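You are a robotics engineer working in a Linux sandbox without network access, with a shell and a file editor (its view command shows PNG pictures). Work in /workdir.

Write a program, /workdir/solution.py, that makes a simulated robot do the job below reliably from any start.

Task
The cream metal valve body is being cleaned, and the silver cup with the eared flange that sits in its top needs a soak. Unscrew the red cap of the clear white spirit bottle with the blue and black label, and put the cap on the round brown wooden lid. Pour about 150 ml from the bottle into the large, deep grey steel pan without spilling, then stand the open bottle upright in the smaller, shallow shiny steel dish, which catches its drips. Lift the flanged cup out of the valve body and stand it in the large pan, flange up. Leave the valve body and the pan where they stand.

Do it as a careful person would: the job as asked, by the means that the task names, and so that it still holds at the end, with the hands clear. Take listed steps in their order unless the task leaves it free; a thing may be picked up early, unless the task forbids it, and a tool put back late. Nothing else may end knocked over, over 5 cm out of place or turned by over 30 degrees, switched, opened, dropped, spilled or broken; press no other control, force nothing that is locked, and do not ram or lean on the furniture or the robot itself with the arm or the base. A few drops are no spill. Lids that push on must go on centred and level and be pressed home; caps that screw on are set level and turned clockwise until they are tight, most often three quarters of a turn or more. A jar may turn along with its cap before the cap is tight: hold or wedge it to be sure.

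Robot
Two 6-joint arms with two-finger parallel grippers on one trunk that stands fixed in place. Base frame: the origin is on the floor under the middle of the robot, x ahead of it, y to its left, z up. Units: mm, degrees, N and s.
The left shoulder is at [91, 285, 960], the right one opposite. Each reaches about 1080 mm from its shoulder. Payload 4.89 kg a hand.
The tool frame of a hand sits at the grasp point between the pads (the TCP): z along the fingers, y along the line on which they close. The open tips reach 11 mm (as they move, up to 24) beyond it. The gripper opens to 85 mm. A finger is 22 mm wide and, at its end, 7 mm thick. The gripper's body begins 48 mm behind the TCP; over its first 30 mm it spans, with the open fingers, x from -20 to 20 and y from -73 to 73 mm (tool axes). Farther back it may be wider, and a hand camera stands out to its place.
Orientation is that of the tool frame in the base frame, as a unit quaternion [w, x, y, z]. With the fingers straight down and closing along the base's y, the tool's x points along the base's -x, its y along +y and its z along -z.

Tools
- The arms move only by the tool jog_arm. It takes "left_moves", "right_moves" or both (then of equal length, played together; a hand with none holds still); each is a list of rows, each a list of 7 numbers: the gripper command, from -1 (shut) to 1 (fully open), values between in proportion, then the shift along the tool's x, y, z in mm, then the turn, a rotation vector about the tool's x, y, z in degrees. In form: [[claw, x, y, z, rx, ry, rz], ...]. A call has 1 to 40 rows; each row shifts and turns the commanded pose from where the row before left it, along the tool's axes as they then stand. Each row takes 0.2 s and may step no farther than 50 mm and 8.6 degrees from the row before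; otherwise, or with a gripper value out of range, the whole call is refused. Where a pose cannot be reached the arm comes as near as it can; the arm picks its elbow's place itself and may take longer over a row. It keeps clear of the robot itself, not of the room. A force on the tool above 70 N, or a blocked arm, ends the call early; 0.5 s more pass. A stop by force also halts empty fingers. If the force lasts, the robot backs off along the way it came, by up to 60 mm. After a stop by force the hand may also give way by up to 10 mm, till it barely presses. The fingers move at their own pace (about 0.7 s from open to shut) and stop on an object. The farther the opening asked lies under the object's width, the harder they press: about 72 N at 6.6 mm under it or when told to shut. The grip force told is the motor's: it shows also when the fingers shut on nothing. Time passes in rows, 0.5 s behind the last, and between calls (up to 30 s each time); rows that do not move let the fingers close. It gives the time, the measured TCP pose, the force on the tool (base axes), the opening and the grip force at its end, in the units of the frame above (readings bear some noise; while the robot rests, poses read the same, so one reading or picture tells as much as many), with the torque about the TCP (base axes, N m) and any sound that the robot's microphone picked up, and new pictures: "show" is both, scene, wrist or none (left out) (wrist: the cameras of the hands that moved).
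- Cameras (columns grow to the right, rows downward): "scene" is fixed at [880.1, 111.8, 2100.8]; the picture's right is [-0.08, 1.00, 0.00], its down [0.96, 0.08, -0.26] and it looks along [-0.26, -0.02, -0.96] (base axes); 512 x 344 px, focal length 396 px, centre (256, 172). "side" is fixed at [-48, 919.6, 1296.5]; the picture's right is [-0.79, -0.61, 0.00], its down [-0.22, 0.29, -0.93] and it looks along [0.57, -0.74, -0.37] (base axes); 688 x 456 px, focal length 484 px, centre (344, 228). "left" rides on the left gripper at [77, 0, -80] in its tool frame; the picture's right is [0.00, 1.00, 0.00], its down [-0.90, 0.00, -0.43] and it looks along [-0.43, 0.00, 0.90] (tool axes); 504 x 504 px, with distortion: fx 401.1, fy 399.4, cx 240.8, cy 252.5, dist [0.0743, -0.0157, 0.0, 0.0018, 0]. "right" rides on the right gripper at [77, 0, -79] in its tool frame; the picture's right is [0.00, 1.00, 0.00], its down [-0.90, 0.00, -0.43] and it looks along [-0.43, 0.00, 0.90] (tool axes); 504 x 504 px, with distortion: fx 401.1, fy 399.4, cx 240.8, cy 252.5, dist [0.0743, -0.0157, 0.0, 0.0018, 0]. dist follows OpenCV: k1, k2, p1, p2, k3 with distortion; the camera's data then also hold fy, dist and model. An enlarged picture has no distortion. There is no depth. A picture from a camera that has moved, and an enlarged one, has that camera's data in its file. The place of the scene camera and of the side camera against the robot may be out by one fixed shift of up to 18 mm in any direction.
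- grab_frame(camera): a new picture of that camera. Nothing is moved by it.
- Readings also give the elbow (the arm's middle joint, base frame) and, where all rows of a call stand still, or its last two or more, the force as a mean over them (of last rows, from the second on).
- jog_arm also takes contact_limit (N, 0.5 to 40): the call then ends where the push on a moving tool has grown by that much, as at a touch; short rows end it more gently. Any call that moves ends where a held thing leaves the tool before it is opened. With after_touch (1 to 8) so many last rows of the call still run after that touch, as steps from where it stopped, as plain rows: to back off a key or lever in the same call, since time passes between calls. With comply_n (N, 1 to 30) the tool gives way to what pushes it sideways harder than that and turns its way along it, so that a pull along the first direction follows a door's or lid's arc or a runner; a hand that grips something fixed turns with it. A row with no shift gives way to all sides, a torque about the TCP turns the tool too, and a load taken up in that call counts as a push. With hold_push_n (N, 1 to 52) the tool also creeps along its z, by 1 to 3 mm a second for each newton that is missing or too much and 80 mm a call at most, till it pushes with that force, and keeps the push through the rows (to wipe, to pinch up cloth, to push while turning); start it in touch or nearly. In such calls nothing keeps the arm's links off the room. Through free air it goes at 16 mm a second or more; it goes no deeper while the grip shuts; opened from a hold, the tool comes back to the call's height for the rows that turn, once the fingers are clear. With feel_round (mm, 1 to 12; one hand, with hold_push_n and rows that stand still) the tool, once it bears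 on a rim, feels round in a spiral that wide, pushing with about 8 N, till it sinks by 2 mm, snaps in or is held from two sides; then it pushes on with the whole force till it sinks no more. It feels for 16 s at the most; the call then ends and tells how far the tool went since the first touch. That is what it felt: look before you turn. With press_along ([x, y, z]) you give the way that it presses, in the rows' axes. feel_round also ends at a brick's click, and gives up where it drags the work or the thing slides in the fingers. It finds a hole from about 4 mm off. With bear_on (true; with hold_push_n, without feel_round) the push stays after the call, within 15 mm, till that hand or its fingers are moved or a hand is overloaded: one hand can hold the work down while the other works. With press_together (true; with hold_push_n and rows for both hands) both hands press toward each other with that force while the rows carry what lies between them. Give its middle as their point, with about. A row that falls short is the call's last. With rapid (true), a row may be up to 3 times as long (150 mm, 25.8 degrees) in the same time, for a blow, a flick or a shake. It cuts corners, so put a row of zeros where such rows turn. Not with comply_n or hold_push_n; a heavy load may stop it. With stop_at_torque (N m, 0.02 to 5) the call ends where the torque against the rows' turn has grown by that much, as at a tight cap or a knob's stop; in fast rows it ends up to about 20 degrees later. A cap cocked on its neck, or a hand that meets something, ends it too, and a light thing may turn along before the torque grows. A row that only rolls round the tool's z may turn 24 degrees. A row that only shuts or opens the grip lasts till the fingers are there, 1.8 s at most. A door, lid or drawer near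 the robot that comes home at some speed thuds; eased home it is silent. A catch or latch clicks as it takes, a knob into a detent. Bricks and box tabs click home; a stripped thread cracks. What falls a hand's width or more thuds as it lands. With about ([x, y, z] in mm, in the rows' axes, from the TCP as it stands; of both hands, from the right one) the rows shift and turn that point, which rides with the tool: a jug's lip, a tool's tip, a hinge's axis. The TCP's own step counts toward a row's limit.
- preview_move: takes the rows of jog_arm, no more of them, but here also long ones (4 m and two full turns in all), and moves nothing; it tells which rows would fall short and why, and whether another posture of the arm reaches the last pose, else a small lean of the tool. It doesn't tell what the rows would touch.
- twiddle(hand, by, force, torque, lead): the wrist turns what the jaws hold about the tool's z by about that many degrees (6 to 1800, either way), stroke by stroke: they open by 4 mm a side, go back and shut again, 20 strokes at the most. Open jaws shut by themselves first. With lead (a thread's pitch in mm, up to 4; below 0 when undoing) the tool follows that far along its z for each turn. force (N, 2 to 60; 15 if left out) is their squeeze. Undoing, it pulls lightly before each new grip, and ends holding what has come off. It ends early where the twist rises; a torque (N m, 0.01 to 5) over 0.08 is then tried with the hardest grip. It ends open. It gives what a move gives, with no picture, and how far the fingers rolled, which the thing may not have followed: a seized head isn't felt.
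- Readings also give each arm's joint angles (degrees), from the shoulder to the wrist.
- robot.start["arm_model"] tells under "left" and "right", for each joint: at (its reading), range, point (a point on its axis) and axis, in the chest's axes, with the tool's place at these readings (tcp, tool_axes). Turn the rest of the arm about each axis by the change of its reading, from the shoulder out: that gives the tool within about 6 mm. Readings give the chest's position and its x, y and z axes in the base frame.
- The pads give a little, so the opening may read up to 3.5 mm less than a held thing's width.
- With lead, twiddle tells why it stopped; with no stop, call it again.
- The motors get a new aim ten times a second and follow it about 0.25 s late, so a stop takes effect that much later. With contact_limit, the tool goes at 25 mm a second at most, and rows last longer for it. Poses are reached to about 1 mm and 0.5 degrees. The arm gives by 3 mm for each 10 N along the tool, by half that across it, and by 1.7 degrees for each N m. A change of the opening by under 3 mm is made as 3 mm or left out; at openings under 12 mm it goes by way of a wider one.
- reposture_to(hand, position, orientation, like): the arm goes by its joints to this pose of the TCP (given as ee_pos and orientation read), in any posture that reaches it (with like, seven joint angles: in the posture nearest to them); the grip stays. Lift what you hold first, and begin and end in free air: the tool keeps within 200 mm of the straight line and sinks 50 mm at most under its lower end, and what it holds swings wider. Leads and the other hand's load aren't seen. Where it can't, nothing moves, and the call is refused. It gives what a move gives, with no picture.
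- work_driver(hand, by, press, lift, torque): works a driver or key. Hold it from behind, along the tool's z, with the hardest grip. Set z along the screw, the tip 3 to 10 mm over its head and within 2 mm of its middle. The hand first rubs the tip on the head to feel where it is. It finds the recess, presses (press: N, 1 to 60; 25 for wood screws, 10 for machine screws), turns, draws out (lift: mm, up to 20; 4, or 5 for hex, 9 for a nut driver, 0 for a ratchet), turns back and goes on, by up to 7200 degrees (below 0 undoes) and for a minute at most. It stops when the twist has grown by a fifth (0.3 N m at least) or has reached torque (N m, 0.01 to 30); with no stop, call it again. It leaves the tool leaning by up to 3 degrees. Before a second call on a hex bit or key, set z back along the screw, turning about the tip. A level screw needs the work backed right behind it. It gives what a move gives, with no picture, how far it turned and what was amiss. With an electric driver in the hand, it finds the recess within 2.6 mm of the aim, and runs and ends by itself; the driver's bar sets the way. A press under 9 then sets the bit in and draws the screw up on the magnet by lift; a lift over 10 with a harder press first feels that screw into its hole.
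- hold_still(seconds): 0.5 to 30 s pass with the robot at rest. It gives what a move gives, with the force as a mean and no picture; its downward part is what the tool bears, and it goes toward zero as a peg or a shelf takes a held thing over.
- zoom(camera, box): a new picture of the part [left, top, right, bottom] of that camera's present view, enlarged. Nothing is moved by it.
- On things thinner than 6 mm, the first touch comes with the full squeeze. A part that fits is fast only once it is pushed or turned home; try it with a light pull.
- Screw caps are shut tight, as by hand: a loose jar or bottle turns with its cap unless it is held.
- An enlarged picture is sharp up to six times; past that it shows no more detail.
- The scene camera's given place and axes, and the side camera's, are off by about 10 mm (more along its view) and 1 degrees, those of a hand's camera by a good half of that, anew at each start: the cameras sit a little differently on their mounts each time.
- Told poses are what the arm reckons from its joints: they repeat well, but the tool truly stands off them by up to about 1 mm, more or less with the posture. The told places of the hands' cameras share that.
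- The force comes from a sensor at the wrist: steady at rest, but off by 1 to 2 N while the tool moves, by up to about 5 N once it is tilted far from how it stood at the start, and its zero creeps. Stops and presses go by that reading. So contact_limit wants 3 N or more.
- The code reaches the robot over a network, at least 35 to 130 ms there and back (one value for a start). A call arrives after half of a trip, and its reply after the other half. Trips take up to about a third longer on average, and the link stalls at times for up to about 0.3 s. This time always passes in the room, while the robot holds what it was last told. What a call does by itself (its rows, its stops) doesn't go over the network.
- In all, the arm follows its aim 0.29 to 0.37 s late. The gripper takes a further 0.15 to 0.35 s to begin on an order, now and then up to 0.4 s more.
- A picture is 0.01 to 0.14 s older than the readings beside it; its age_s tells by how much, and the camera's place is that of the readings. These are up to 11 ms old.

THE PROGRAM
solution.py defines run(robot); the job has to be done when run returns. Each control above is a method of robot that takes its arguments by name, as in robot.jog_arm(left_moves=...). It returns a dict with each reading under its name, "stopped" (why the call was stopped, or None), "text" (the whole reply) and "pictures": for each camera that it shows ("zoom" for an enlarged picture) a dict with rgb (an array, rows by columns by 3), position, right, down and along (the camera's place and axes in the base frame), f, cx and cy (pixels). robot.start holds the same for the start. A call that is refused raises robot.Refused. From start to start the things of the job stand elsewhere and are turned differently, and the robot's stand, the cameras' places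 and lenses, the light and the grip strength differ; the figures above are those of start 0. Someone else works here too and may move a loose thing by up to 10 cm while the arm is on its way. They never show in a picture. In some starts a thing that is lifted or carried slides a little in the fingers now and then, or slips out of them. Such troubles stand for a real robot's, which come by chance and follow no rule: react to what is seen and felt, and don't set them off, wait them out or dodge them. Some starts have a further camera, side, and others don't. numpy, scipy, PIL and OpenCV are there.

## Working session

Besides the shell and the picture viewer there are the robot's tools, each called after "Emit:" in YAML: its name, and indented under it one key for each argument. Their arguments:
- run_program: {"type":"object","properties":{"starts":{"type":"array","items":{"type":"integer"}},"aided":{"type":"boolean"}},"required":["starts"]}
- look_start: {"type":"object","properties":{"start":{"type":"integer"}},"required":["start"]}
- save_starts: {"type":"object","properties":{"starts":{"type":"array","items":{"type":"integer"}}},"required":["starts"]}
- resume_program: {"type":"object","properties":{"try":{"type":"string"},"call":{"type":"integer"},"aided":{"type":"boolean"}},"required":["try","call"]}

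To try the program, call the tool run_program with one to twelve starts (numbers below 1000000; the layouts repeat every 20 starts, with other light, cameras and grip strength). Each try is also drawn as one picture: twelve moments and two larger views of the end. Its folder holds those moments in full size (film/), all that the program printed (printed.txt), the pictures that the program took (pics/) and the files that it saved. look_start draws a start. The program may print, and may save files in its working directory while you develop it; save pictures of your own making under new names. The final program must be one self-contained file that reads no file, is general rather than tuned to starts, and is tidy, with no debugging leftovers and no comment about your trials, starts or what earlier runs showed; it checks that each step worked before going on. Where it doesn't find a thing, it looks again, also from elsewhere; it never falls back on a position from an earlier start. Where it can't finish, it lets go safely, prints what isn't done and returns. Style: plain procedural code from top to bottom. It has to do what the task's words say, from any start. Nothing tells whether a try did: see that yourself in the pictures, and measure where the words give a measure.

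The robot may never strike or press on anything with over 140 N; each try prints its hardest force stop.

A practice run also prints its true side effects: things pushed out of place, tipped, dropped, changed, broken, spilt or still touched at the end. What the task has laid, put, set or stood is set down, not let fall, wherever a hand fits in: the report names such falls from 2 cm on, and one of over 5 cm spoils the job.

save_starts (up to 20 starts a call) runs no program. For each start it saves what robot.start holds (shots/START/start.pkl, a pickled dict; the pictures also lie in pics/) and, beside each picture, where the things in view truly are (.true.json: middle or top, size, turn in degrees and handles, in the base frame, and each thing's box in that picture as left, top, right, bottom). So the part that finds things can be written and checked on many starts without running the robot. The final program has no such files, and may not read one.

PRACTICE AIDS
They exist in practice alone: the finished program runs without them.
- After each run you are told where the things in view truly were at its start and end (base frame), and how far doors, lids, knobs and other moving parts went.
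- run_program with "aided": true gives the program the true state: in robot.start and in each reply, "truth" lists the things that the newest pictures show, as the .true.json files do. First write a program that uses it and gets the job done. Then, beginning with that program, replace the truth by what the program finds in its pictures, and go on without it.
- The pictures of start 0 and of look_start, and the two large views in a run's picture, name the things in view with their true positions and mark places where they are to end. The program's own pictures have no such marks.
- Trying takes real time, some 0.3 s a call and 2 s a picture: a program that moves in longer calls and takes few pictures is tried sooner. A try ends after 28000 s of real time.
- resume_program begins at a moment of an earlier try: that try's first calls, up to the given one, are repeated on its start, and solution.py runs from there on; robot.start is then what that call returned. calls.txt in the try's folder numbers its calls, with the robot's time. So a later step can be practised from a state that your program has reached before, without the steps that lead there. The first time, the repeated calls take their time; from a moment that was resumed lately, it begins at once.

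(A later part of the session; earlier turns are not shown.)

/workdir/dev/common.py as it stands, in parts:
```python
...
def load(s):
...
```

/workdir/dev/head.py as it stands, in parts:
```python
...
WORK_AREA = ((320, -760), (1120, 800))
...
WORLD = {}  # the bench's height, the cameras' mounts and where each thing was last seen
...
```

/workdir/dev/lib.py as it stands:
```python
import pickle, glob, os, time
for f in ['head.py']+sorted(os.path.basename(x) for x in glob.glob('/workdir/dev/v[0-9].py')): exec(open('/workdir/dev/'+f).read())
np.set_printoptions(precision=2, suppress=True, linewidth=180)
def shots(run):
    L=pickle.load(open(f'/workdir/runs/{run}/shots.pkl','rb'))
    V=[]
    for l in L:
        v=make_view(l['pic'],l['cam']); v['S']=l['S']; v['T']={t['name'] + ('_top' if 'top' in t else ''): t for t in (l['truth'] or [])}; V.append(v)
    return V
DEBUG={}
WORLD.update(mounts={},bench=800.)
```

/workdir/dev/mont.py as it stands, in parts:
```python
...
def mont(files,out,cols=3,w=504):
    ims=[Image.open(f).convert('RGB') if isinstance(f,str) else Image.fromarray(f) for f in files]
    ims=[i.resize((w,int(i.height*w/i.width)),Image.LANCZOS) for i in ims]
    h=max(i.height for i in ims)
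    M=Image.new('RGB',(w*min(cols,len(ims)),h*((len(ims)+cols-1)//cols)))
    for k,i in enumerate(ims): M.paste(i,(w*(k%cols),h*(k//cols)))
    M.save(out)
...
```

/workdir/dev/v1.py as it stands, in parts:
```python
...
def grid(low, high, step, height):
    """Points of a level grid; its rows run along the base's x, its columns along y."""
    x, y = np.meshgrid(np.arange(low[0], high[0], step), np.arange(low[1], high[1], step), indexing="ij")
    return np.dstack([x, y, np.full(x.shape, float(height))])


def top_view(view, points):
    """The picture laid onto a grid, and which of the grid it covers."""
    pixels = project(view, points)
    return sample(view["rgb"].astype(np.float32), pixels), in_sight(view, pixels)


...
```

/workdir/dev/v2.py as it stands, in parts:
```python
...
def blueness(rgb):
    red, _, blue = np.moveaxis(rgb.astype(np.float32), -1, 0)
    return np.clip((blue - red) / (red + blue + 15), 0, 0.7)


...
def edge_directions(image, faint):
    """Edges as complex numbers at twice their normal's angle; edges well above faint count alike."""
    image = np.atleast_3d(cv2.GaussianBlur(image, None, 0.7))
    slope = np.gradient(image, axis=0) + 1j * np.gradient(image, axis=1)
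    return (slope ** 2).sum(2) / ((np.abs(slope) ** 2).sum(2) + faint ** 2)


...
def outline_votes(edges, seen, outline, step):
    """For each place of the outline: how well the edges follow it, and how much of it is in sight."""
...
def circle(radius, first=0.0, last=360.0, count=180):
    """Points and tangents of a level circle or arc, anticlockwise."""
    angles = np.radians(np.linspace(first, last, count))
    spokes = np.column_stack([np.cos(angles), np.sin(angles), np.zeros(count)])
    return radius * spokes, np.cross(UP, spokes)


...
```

```bash
cd /workdir && ls runs/010_start1/* | head -100; head -30 runs/010_start1/calls.txt; ls -la --time-style=full-iso runs/010_start1/pics | head -80
```

```text
runs/010_start1/calls.txt
runs/010_start1/film.png
runs/010_start1/log.txt
runs/010_start1/printed.txt
runs/010_start1/shots.pkl
runs/010_start1/solution.py

runs/010_start1/film:
00_0s.png
01_24s.png
02_45s.png
03_75s.png
04_93s.png
05_134s.png
06_149s.png
07_176s.png
08_209s.png
09_244s.png
10_260s.png
11_304s.png

runs/010_start1/pics:
000_left.json
000_left.png
000_right.json
000_right.png
000_scene.json
000_scene.png
000_side.json
000_side.png
003_scene.json
003_scene.png
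007_right.json
007_right.png
010_right.json
010_right.png
014_right.json
014_right.png
018_right.json
018_right.png
022_left.json
022_left.png
025_left.json
025_left.png
029_left.json
029_left.png
033_left.json
033_left.png
037_scene.json
037_scene.png
039_right.json
039_right.png
041_scene.json
041_scene.png
044_left.json
044_left.png
048_left.json
048_left.png
051_left.json
051_left.png
065_left.json
065_left.png
066_right.json
066_right.png
076_scene.json
076_scene.png
078_right.json
078_right.png
080_scene.json
080_scene.png
082_right.json
082_right.png
084_scene.json
084_scene.png
086_right.json
086_right.png
094_right.json
094_right.png
098_scene.json
098_scene.png
100_right.json
100_right.png
103_scene.json
103_scene.png
106_left.json
106_left.png
110_left.json
110_left.png
113_left.json
113_left.png
115_left.json
115_left.png
117_left.json
117_left.png
119_left.json
119_left.png
122_left.json
122_left.png
124_left.json
124_left.png
1 2.3 s jog_arm
2 4.3 s jog_arm
3 4.4 s grab_frame
4 8.7 s jog_arm
5 9.8 s hold_still
6 9.8 s grab_frame
7 13.3 s jog_arm
8 14.4 s hold_still
9 14.4 s grab_frame
10 18.7 s jog_arm
11 19.8 s hold_still
12 19.8 s grab_frame
13 23.3 s jog_arm
14 24.3 s hold_still
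15 24.4 s grab_frame
16 28.7 s jog_arm
17 29.7 s hold_still
18 29.8 s grab_frame
19 33.2 s jog_arm
20 34.3 s hold_still
21 34.4 s grab_frame
22 39.1 s jog_arm
23 40.2 s hold_still
24 40.2 s grab_frame
25 43.7 s jog_arm
26 44.8 s hold_still
27 44.8 s grab_frame
28 61.5 s jog_arm
29 65.6 s reposture_to
30 65.6 s grab_frame
total 23244
drwxr-xr-x 2 agent agent   4096 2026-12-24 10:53:26.389750849 +0000 .
drwxr-xr-x 4 agent agent   4096 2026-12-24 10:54:10.763742619 +0000 ..
-rw-r--r-- 1 agent agent    270 1970-01-01 00:00:00.000000000 +0000 000_left.json
-rw-r--r-- 1 agent agent 404450 1970-01-01 00:00:00.000000000 +0000 000_left.png
-rw-r--r-- 1 agent agent    271 1970-01-01 00:00:00.000000000 +0000 000_right.json
-rw-r--r-- 1 agent agent 356734 1970-01-01 00:00:00.000000000 +0000 000_right.png
-rw-r--r-- 1 agent agent    196 1970-01-01 00:00:00.000000000 +0000 000_scene.json
-rw-r--r-- 1 agent agent 283810 1970-01-01 00:00:00.000000000 +0000 000_scene.png
-rw-r--r-- 1 agent agent    197 1970-01-01 00:00:00.000000000 +0000 000_side.json
-rw-r--r-- 1 agent agent 522049 1970-01-01 00:00:00.000000000 +0000 000_side.png
-rw-r--r-- 1 agent agent    196 1970-01-01 00:00:00.000000000 +0000 003_scene.json
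-rw-r--r-- 1 agent agent 282015 1970-01-01 00:00:00.000000000 +0000 003_scene.png
-rw-r--r-- 1 agent agent    274 1970-01-01 00:00:00.000000000 +0000 007_right.json
-rw-r--r-- 1 agent agent 349642 1970-01-01 00:00:00.000000000 +0000 007_right.png
-rw-r--r-- 1 agent agent    272 1970-01-01 00:00:00.000000000 +0000 010_right.json
-rw-r--r-- 1 agent agent 375903 1970-01-01 00:00:00.000000000 +0000 010_right.png
-rw-r--r-- 1 agent agent    274 1970-01-01 00:00:00.000000000 +0000 014_right.json
-rw-r--r-- 1 agent agent 351249 1970-01-01 00:00:00.000000000 +0000 014_right.png
-rw-r--r-- 1 agent agent    274 1970-01-01 00:00:00.000000000 +0000 018_right.json
-rw-r--r-- 1 agent agent 357520 1970-01-01 00:00:00.000000000 +0000 018_right.png
-rw-r--r-- 1 agent agent    272 1970-01-01 00:00:00.000000000 +0000 022_left.json
-rw-r--r-- 1 agent agent 399640 1970-01-01 00:00:00.000000000 +0000 022_left.png
-rw-r--r-- 1 agent agent    271 1970-01-01 00:00:00.000000000 +0000 025_left.json
-rw-r--r-- 1 agent agent 405671 1970-01-01 00:00:00.000000000 +0000 025_left.png
-rw-r--r-- 1 agent agent    271 1970-01-01 00:00:00.000000000 +0000 029_left.json
-rw-r--r-- 1 agent agent 385849 1970-01-01 00:00:00.000000000 +0000 029_left.png
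-rw-r--r-- 1 agent agent    270 1970-01-01 00:00:00.000000000 +0000 033_left.json
-rw-r--r-- 1 agent agent 394240 1970-01-01 00:00:00.000000000 +0000 033_left.png
-rw-r--r-- 1 agent agent    196 1970-01-01 00:00:00.000000000 +0000 037_scene.json
-rw-r--r-- 1 agent agent 283598 1970-01-01 00:00:00.000000000 +0000 037_scene.png
-rw-r--r-- 1 agent agent    274 1970-01-01 00:00:00.000000000 +0000 039_right.json
-rw-r--r-- 1 agent agent 351194 1970-01-01 00:00:00.000000000 +0000 039_right.png
-rw-r--r-- 1 agent agent    196 1970-01-01 00:00:00.000000000 +0000 041_scene.json
-rw-r--r-- 1 agent agent 283885 1970-01-01 00:00:00.000000000 +0000 041_scene.png
-rw-r--r-- 1 agent agent    273 1970-01-01 00:00:00.000000000 +0000 044_left.json
-rw-r--r-- 1 agent agent 392409 1970-01-01 00:00:00.000000000 +0000 044_left.png
-rw-r--r-- 1 agent agent    274 1970-01-01 00:00:00.000000000 +0000 048_left.json
-rw-r--r-- 1 agent agent 394537 1970-01-01 00:00:00.000000000 +0000 048_left.png
-rw-r--r-- 1 agent agent    272 1970-01-01 00:00:00.000000000 +0000 051_left.json
-rw-r--r-- 1 agent agent 395216 1970-01-01 00:00:00.000000000 +0000 051_left.png
-rw-r--r-- 1 agent agent    272 1970-01-01 00:00:00.000000000 +0000 065_left.json
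-rw-r--r-- 1 agent agent 394498 1970-01-01 00:00:00.000000000 +0000 065_left.png
-rw-r--r-- 1 agent agent    271 1970-01-01 00:00:00.000000000 +0000 066_right.json
-rw-r--r-- 1 agent agent 348331 1970-01-01 00:00:00.000000000 +0000 066_right.png
-rw-r--r-- 1 agent agent    196 1970-01-01 00:00:00.000000000 +0000 076_scene.json
-rw-r--r-- 1 agent agent 285065 1970-01-01 00:00:00.000000000 +0000 076_scene.png
-rw-r--r-- 1 agent agent    273 1970-01-01 00:00:00.000000000 +0000 078_right.json
-rw-r--r-- 1 agent agent 340439 1970-01-01 00:00:00.000000000 +0000 078_right.png
-rw-r--r-- 1 agent agent    195 1970-01-01 00:00:00.000000000 +0000 080_scene.json
-rw-r--r-- 1 agent agent 279653 1970-01-01 00:00:00.000000000 +0000 080_scene.png
-rw-r--r-- 1 agent agent    272 1970-01-01 00:00:00.000000000 +0000 082_right.json
-rw-r--r-- 1 agent agent 339305 1970-01-01 00:00:00.000000000 +0000 082_right.png
-rw-r--r-- 1 agent agent    196 1970-01-01 00:00:00.000000000 +0000 084_scene.json
-rw-r--r-- 1 agent agent 282626 1970-01-01 00:00:00.000000000 +0000 084_scene.png
-rw-r--r-- 1 agent agent    272 1970-01-01 00:00:00.000000000 +0000 086_right.json
-rw-r--r-- 1 agent agent 316767 1970-01-01 00:00:00.000000000 +0000 086_right.png
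-rw-r--r-- 1 agent agent    273 1970-01-01 00:00:00.000000000 +0000 094_right.json
-rw-r--r-- 1 agent agent 324656 1970-01-01 00:00:00.000000000 +0000 094_right.png
-rw-r--r-- 1 agent agent    196 1970-01-01 00:00:00.000000000 +0000 098_scene.json
-rw-r--r-- 1 agent agent 285411 1970-01-01 00:00:00.000000000 +0000 098_scene.png
-rw-r--r-- 1 agent agent    274 1970-01-01 00:00:00.000000000 +0000 100_right.json
-rw-r--r-- 1 agent agent 353245 1970-01-01 00:00:00.000000000 +0000 100_right.png
-rw-r--r-- 1 agent agent    196 1970-01-01 00:00:00.000000000 +0000 103_scene.json
-rw-r--r-- 1 agent agent 286259 1970-01-01 00:00:00.000000000 +0000 103_scene.png
-rw-r--r-- 1 agent agent    275 1970-01-01 00:00:00.000000000 +0000 106_left.json
-rw-r--r-- 1 agent agent 390467 1970-01-01 00:00:00.000000000 +0000 106_left.png
-rw-r--r-- 1 agent agent    275 1970-01-01 00:00:00.000000000 +0000 110_left.json
-rw-r--r-- 1 agent agent 381680 1970-01-01 00:00:00.000000000 +0000 110_left.png
-rw-r--r-- 1 agent agent    274 1970-01-01 00:00:00.000000000 +0000 113_left.json
-rw-r--r-- 1 agent agent 378666 1970-01-01 00:00:00.000000000 +0000 113_left.png
-rw-r--r-- 1 agent agent    275 1970-01-01 00:00:00.000000000 +0000 115_left.json
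-rw-r--r-- 1 agent agent 377337 1970-01-01 00:00:00.000000000 +0000 115_left.png
-rw-r--r-- 1 agent agent    274 1970-01-01 00:00:00.000000000 +0000 117_left.json
-rw-r--r-- 1 agent agent 377218 1970-01-01 00:00:00.000000000 +0000 117_left.png
-rw-r--r-- 1 agent agent    275 1970-01-01 00:00:00.000000000 +0000 119_left.json
-rw-r--r-- 1 agent agent 378804 1970-01-01 00:00:00.000000000 +0000 119_left.png
-rw-r--r-- 1 agent agent    275 1970-01-01 00:00:00.000000000 +0000 122_left.json
-rw-r--r-- 1 agent agent 378960 1970-01-01 00:00:00.000000000 +0000 122_left.png
-rw-r--r-- 1 agent agent    275 1970-01-01 00:00:00.000000000 +0000 124_left.json
```

```bash
cd /workdir && ls runs/010_start1/pics/*.png | tail -22 | tr '\n' ' '; cat dev/mont.py; cat dev/common.py | head -30; P=runs/010_start1/pics; python3 dev/mont.py 3 600 $P/003_scene.png $P/000_side.png $P/007_right.png $P/082_right.png $P/098_scene.png $P/094_right.png
```

```text
runs/010_start1/pics/135_left.png runs/010_start1/pics/137_left.png runs/010_start1/pics/140_left.png runs/010_start1/pics/143_left.png runs/010_start1/pics/146_left.png runs/010_start1/pics/149_scene.png runs/010_start1/pics/151_right.png runs/010_start1/pics/153_scene.png runs/010_start1/pics/155_right.png runs/010_start1/pics/157_left.png runs/010_start1/pics/164_left.png runs/010_start1/pics/169_scene.png runs/010_start1/pics/171_left.png runs/010_start1/pics/173_scene.png runs/010_start1/pics/175_left.png runs/010_start1/pics/178_left.png runs/010_start1/pics/181_left.png runs/010_start1/pics/185_left.png runs/010_start1/pics/193_scene.png runs/010_start1/pics/195_left.png runs/010_start1/pics/206_left.png runs/010_start1/pics/209_left.png import sys
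from PIL import Image
def mont(files,out,cols=3,w=504):
    ims=[Image.open(f).convert('RGB') if isinstance(f,str) else Image.fromarray(f) for f in files]
    ims=[i.resize((w,int(i.height*w/i.width)),Image.LANCZOS) for i in ims]
    h=max(i.height for i in ims)
    M=Image.new('RGB',(w*min(cols,len(ims)),h*((len(ims)+cols-1)//cols)))
    for k,i in enumerate(ims): M.paste(i,(w*(k%cols),h*(k//cols)))
    M.save(out)
if __name__=='__main__':
    mont(sys.argv[3:],'/tmp/m.png',int(sys.argv[1]),int(sys.argv[2]))
import pickle,json,glob,os
import numpy as np
def load(s):
    d=pickle.load(open(f'/workdir/shots/{s}/start.pkl','rb'))
    T={}
    for c in ['scene','side','left','right']:
        f=f'/workdir/shots/{s}/pics/000_{c}.true.json'
        if os.path.exists(f):
            for t in json.load(open(f))['things']:
                T[t['name']+('_top' if 'top' in t else '')]=t
    return d,T
```

View /tmp/m.png

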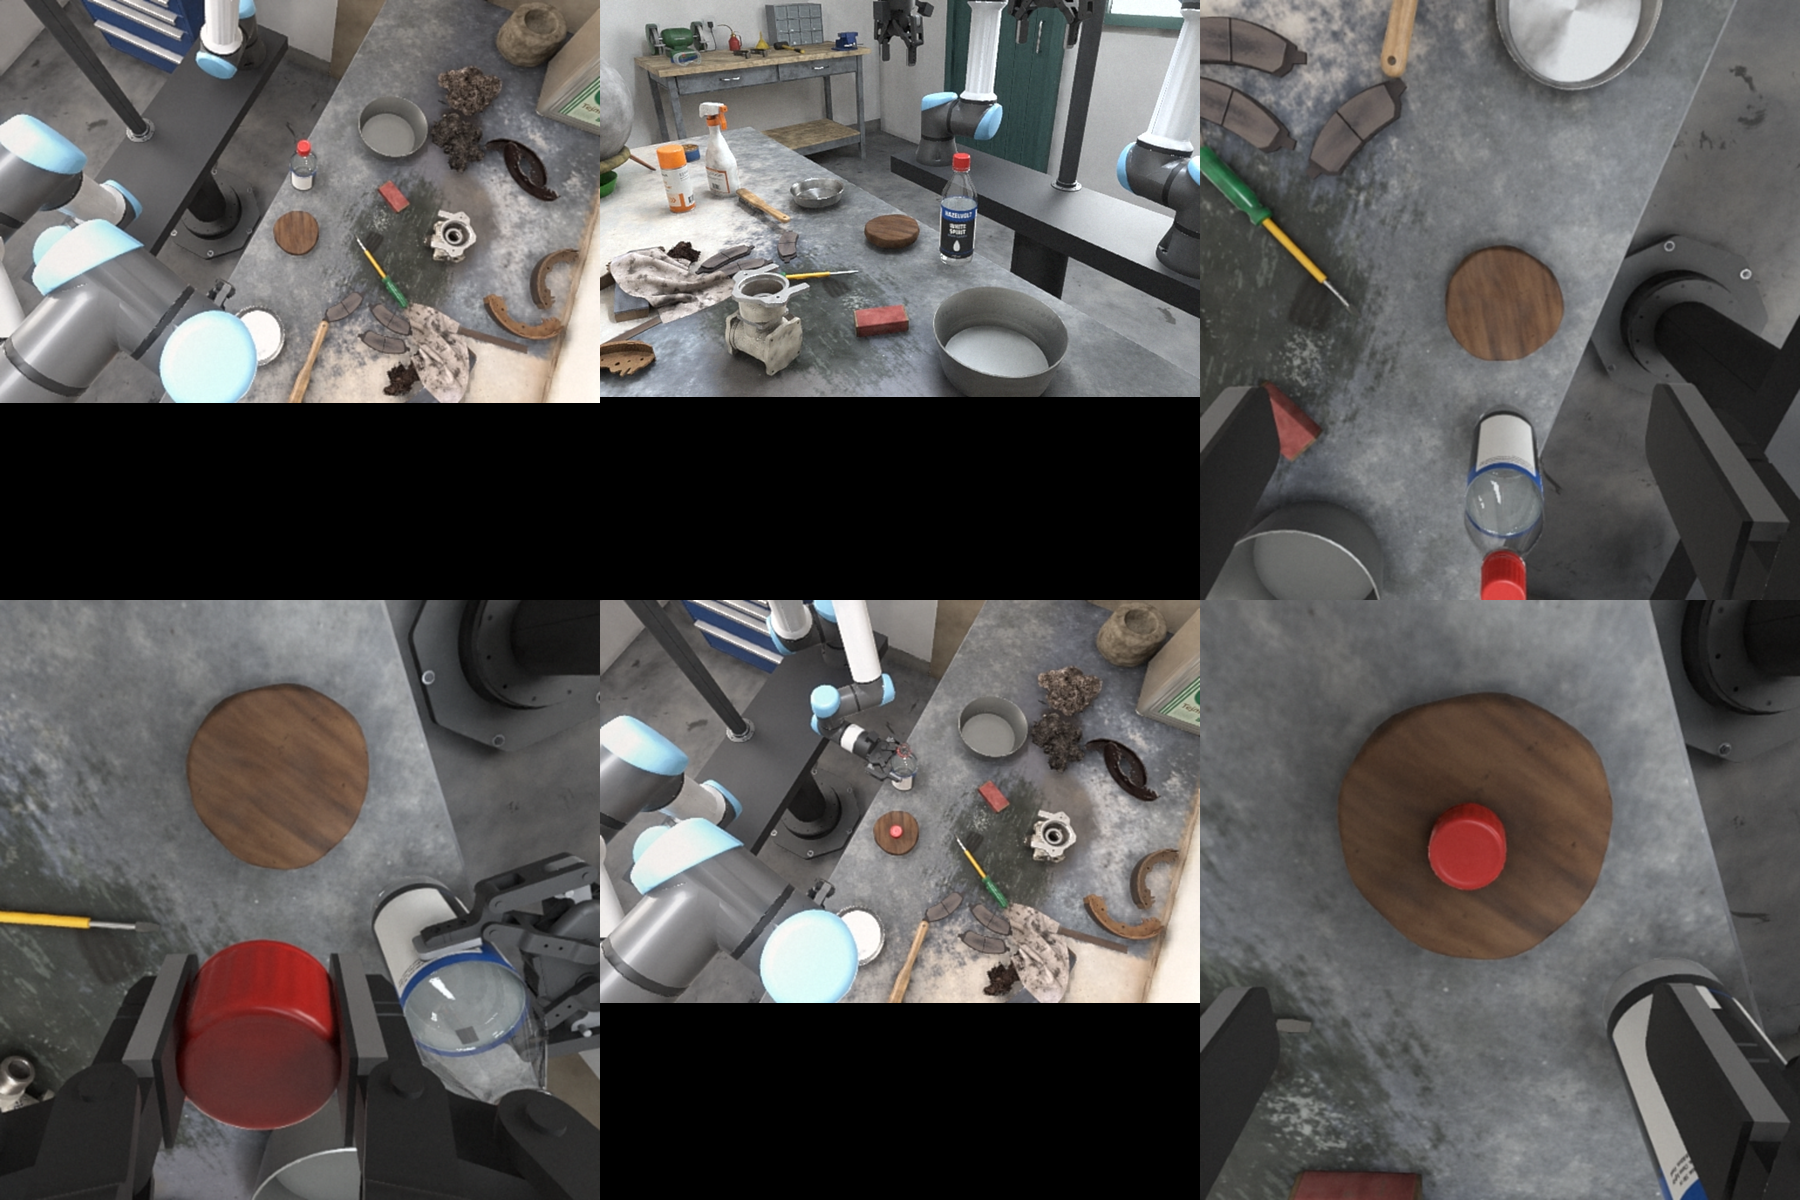

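```bash
cd /workdir && P=runs/010_start1/pics; python3 dev/mont.py 3 600 $P/153_scene.png $P/155_right.png $P/169_scene.png $P/164_left.png $P/122_left.png $P/195_left.png
```

```text
(no output)
```

View /tmp/m.png

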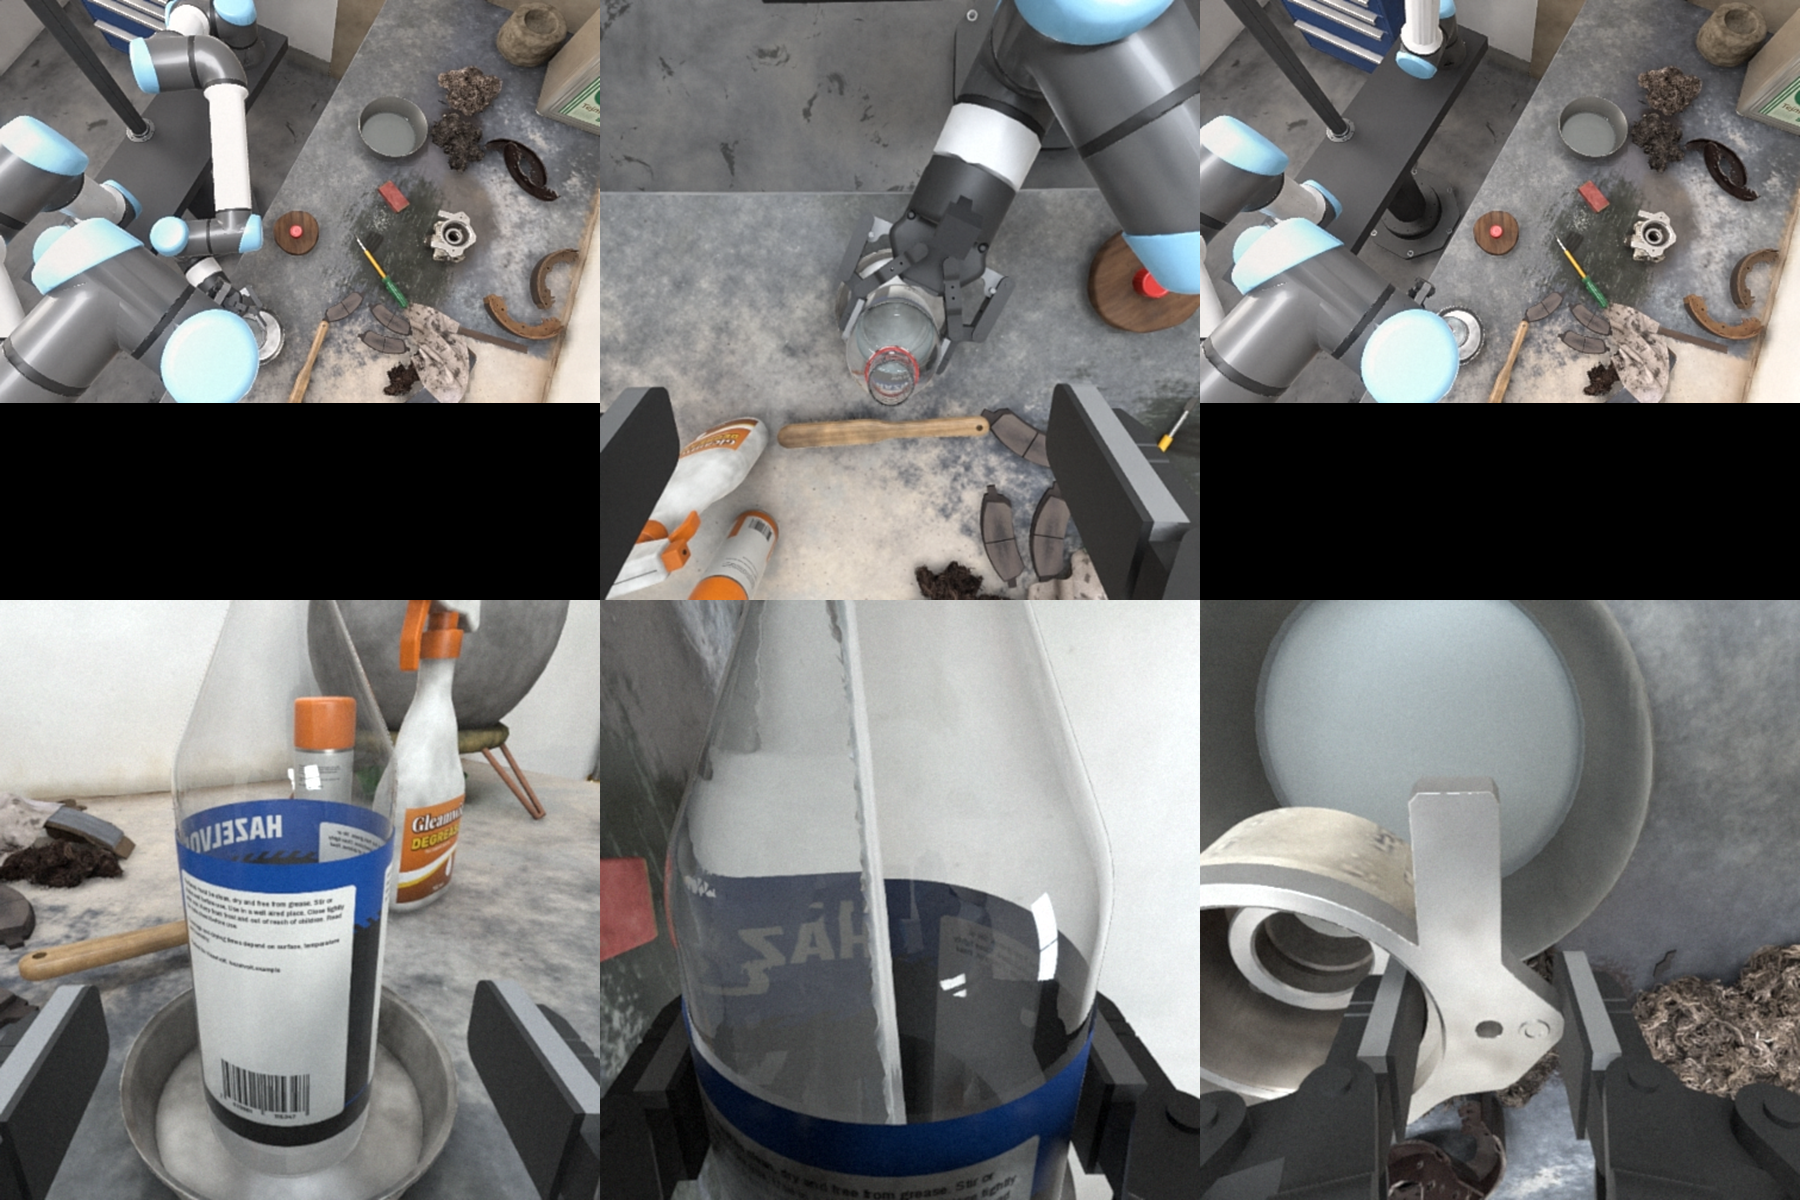

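```bash
cd /workdir/dev && ls; python3 - <<'E'
from lib import *
c=pickle.load(open('cal.pkl','rb')); print(c.keys() if isinstance(c,dict) else type(c))
for r in sorted(os.listdir('/workdir/runs')):
    f=f'/workdir/runs/{r}/shots.pkl'
    if os.path.exists(f):
        V=shots(r); print(r,len(V),''.join(v['camera'][0] for v in V))
E
cat t_search.py 2>/dev/null | head -40
```

```text
base.py
build.sh
cal.pkl
common.py
devtail.py
head.py
level.py
lib.py
mont.py
t_bottle.py
t_cup.py
t_fit.py
t_flow.py
t_profile.py
t_search.py
v0.py
v1.py
v2.py
v3.py
v4.py
v5.py
views.py
dict_keys(['007_start7', '007_start3', '007_start14'])
002_start0 8 llllllss
003_start0 10 lllsrrrsrs
004_start0 2 rl
005_start0 1 r
006_start0 22 llrslsslsslsslsslrlrlr
007_start14 19 srrrrllllllllllllll
007_start3 19 srrrrllllllllllllll
007_start7 19 srrrrllllllllllllll
008_start19 12 llslllslllsl
009_start0 14 rrrrsrllllllll
010_start1 61 srrrrllllsrsllllrsrsrsrrsrslllllllllllllllllsrsrllslsllllslll
from lib import *
CAL=pickle.load(open('cal.pkl','rb'))
N={'pan':'wash pan','dish':'parts dish_top','lid':'wooden lid','bottle':'white spirit bottle','cup':'flanged cup'}
def rep(k,V,T,near=False):
    t=T[N[k]]; c=np.array(t.get('centre',t.get('top')))
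    p,s=search(k,V,c if near else None); sc,pts=DEBUG['score']; d=np.linalg.norm(pts[...,:2]-c[:2],axis=2)
    return f"{k} {np.linalg.norm((p-c)[:2]):.0f} {sc[d<12].max():.2f}/{sc[d>25].max():.2f}"
if __name__=='__main__':
  for run in ('007_start7','007_start3','007_start14'):
    V=shots(run); WORLD.update(CAL[run]); T={}
    for v in V: T.update(v['T'])
    t=time.time()
    print(run,' | '.join(rep(k,V[:9],T) for k in N),time.time()-t)
    print('  scene',' | '.join(rep(k,V[:1],T,True) for k in N))
```

```bash
cd /workdir/dev && sed -i "s/v\['S'\]=l\['S'\];/v['S']=l['S']; v['W']=l.get('W');/" lib.py && python3 - <<'E'
from lib import *
c=pickle.load(open('cal.pkl','rb')); V=shots('010_start1'); W=V[12]['W']; c['010_start1']=dict(bench=W['bench'],mounts=W['mounts']); pickle.dump(c,open('cal.pkl','wb'))
E
cat > t_blue.py <<'E'
from lib import *
CAL=pickle.load(open('cal.pkl','rb'))
def srch(views, near, radius, height, faint, reach=150):
    area = WORK_AREA if near is None else (near[:2] - reach - 110, near[:2] + reach + 110)
    step=2.; votes=cover=0
    for view in views:
        points = grid(*area, step, WORLD["bench"] + height)
        rgb, seen = top_view(view, points)
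        edges = edge_directions(np.maximum(blueness(rgb)-0.05,0), faint)
        fit, sight = outline_votes(edges, seen, circle(radius), step)
        votes, cover = votes + fit, cover + sight
    return votes / np.maximum(cover, max(0.8, 0.3 * len(views))), points
for run in CAL:
    V=shots(run); WORLD.update(CAL[run]); T={}
    for v in V[:9]: T.update(v['T'])
    c=np.array(T['white spirit bottle']['centre'])
    def rep(views,near,faint,c=c,h=139.5):
        sc,pts=srch(views,c if near else None,38,h,faint); d=np.linalg.norm(pts[...,:2]-c[:2],axis=2)
        return f"{sc[d<10].max():.2f}/{sc[d>25].max():.2f}"
    for faint in (0.02,0.04):
        print(run,faint,rep(V[:9],False,faint),[rep([v],True,faint) for v in V[:9]])
print(rep([V[50]],True,0.02,np.array([551,-376,0]),153.5))
E
python3 t_blue.py; python3 t_search.py
```

```text
007_start7 0.02 0.27/0.08 ['0.05/0.11', '0.00/0.00', '0.16/0.16', '0.50/0.11', '0.00/0.00', '0.30/0.07', '0.27/0.10', '0.13/0.05', '0.00/0.00']
007_start7 0.04 0.20/0.06 ['0.03/0.07', '0.00/0.00', '0.14/0.13', '0.36/0.08', '0.00/0.00', '0.23/0.06', '0.17/0.06', '0.08/0.04', '0.00/0.00']
007_start3 0.02 0.21/0.08 ['0.09/0.05', '0.00/0.00', '0.00/0.08', '0.00/0.06', '0.00/0.00', '0.18/0.10', '0.49/0.09', '0.06/0.08', '0.30/0.08']
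007_start3 0.04 0.16/0.05 ['0.04/0.03', '0.00/0.00', '0.00/0.03', '0.00/0.03', '0.00/0.00', '0.14/0.07', '0.40/0.07', '0.04/0.04', '0.22/0.07']
007_start14 0.02 0.38/0.05 ['0.06/0.11', '0.00/0.03', '0.59/0.15', '0.41/0.13', '0.00/0.06', '0.00/0.01', '0.63/0.13', '0.38/0.09', '0.00/0.02']
007_start14 0.04 0.28/0.03 ['0.02/0.05', '0.00/0.01', '0.46/0.10', '0.29/0.10', '0.00/0.02', '0.00/0.00', '0.47/0.09', '0.26/0.07', '0.00/0.01']
010_start1 0.02 0.27/0.09 ['0.03/0.02', '0.48/0.09', '0.42/0.10', '0.00/0.00', '0.00/0.00', '0.21/0.05', '0.31/0.11', '0.00/0.00', '0.01/0.07']
010_start1 0.04 0.20/0.06 ['0.01/0.01', '0.36/0.06', '0.35/0.08', '0.00/0.00', '0.00/0.00', '0.12/0.03', '0.23/0.10', '0.00/0.00', '0.01/0.06']
-0.05/0.13
007_start7 pan 1 0.67/0.32 | dish 3 0.73/0.30 | lid 2 0.73/0.23 | bottle 3 0.58/0.11 | cup 3 0.61/0.27 9.43081521987915
  scene pan 3 0.60/0.21 | dish 3 0.62/0.24 | lid 2 0.69/0.18 | bottle 4 0.81/0.26 | cup 4 0.72/0.22
007_start3 pan 3 0.63/0.24 | dish 1 0.65/0.29 | lid 3 0.62/0.16 | bottle 2 0.55/0.13 | cup 1 0.58/0.26 9.1703941822052
  scene pan 4 0.66/0.23 | dish 2 0.67/0.32 | lid 3 0.71/0.20 | bottle 4 0.72/0.22 | cup 2 0.81/0.17
007_start14 pan 1 0.68/0.22 | dish 1 0.59/0.27 | lid 1 0.67/0.20 | bottle 2 0.50/0.11 | cup 3 0.61/0.31 9.069988250732422
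  scene pan 2 0.62/0.26 | dish 2 0.65/0.32 | lid 2 0.68/0.18 | bottle 2 0.66/0.27 | cup 2 0.77/0.16
```

```bash
cd /workdir/dev && cat > t_show.py <<'E'
from lib import *
from mont import mont
V=shots('010_start1'); ims=[]
for i in (15,48,28): ims.append(V[i]['rgb'])
V2=shots('007_start14'); ims.append(V2[12]['rgb'])
ims+= [np.dstack([(blueness(i)*360).astype(np.uint8)]*3) for i in ims]
mont(ims,'/tmp/m.png',4,450)
E
python3 t_show.py
```

```text
(no output)
```

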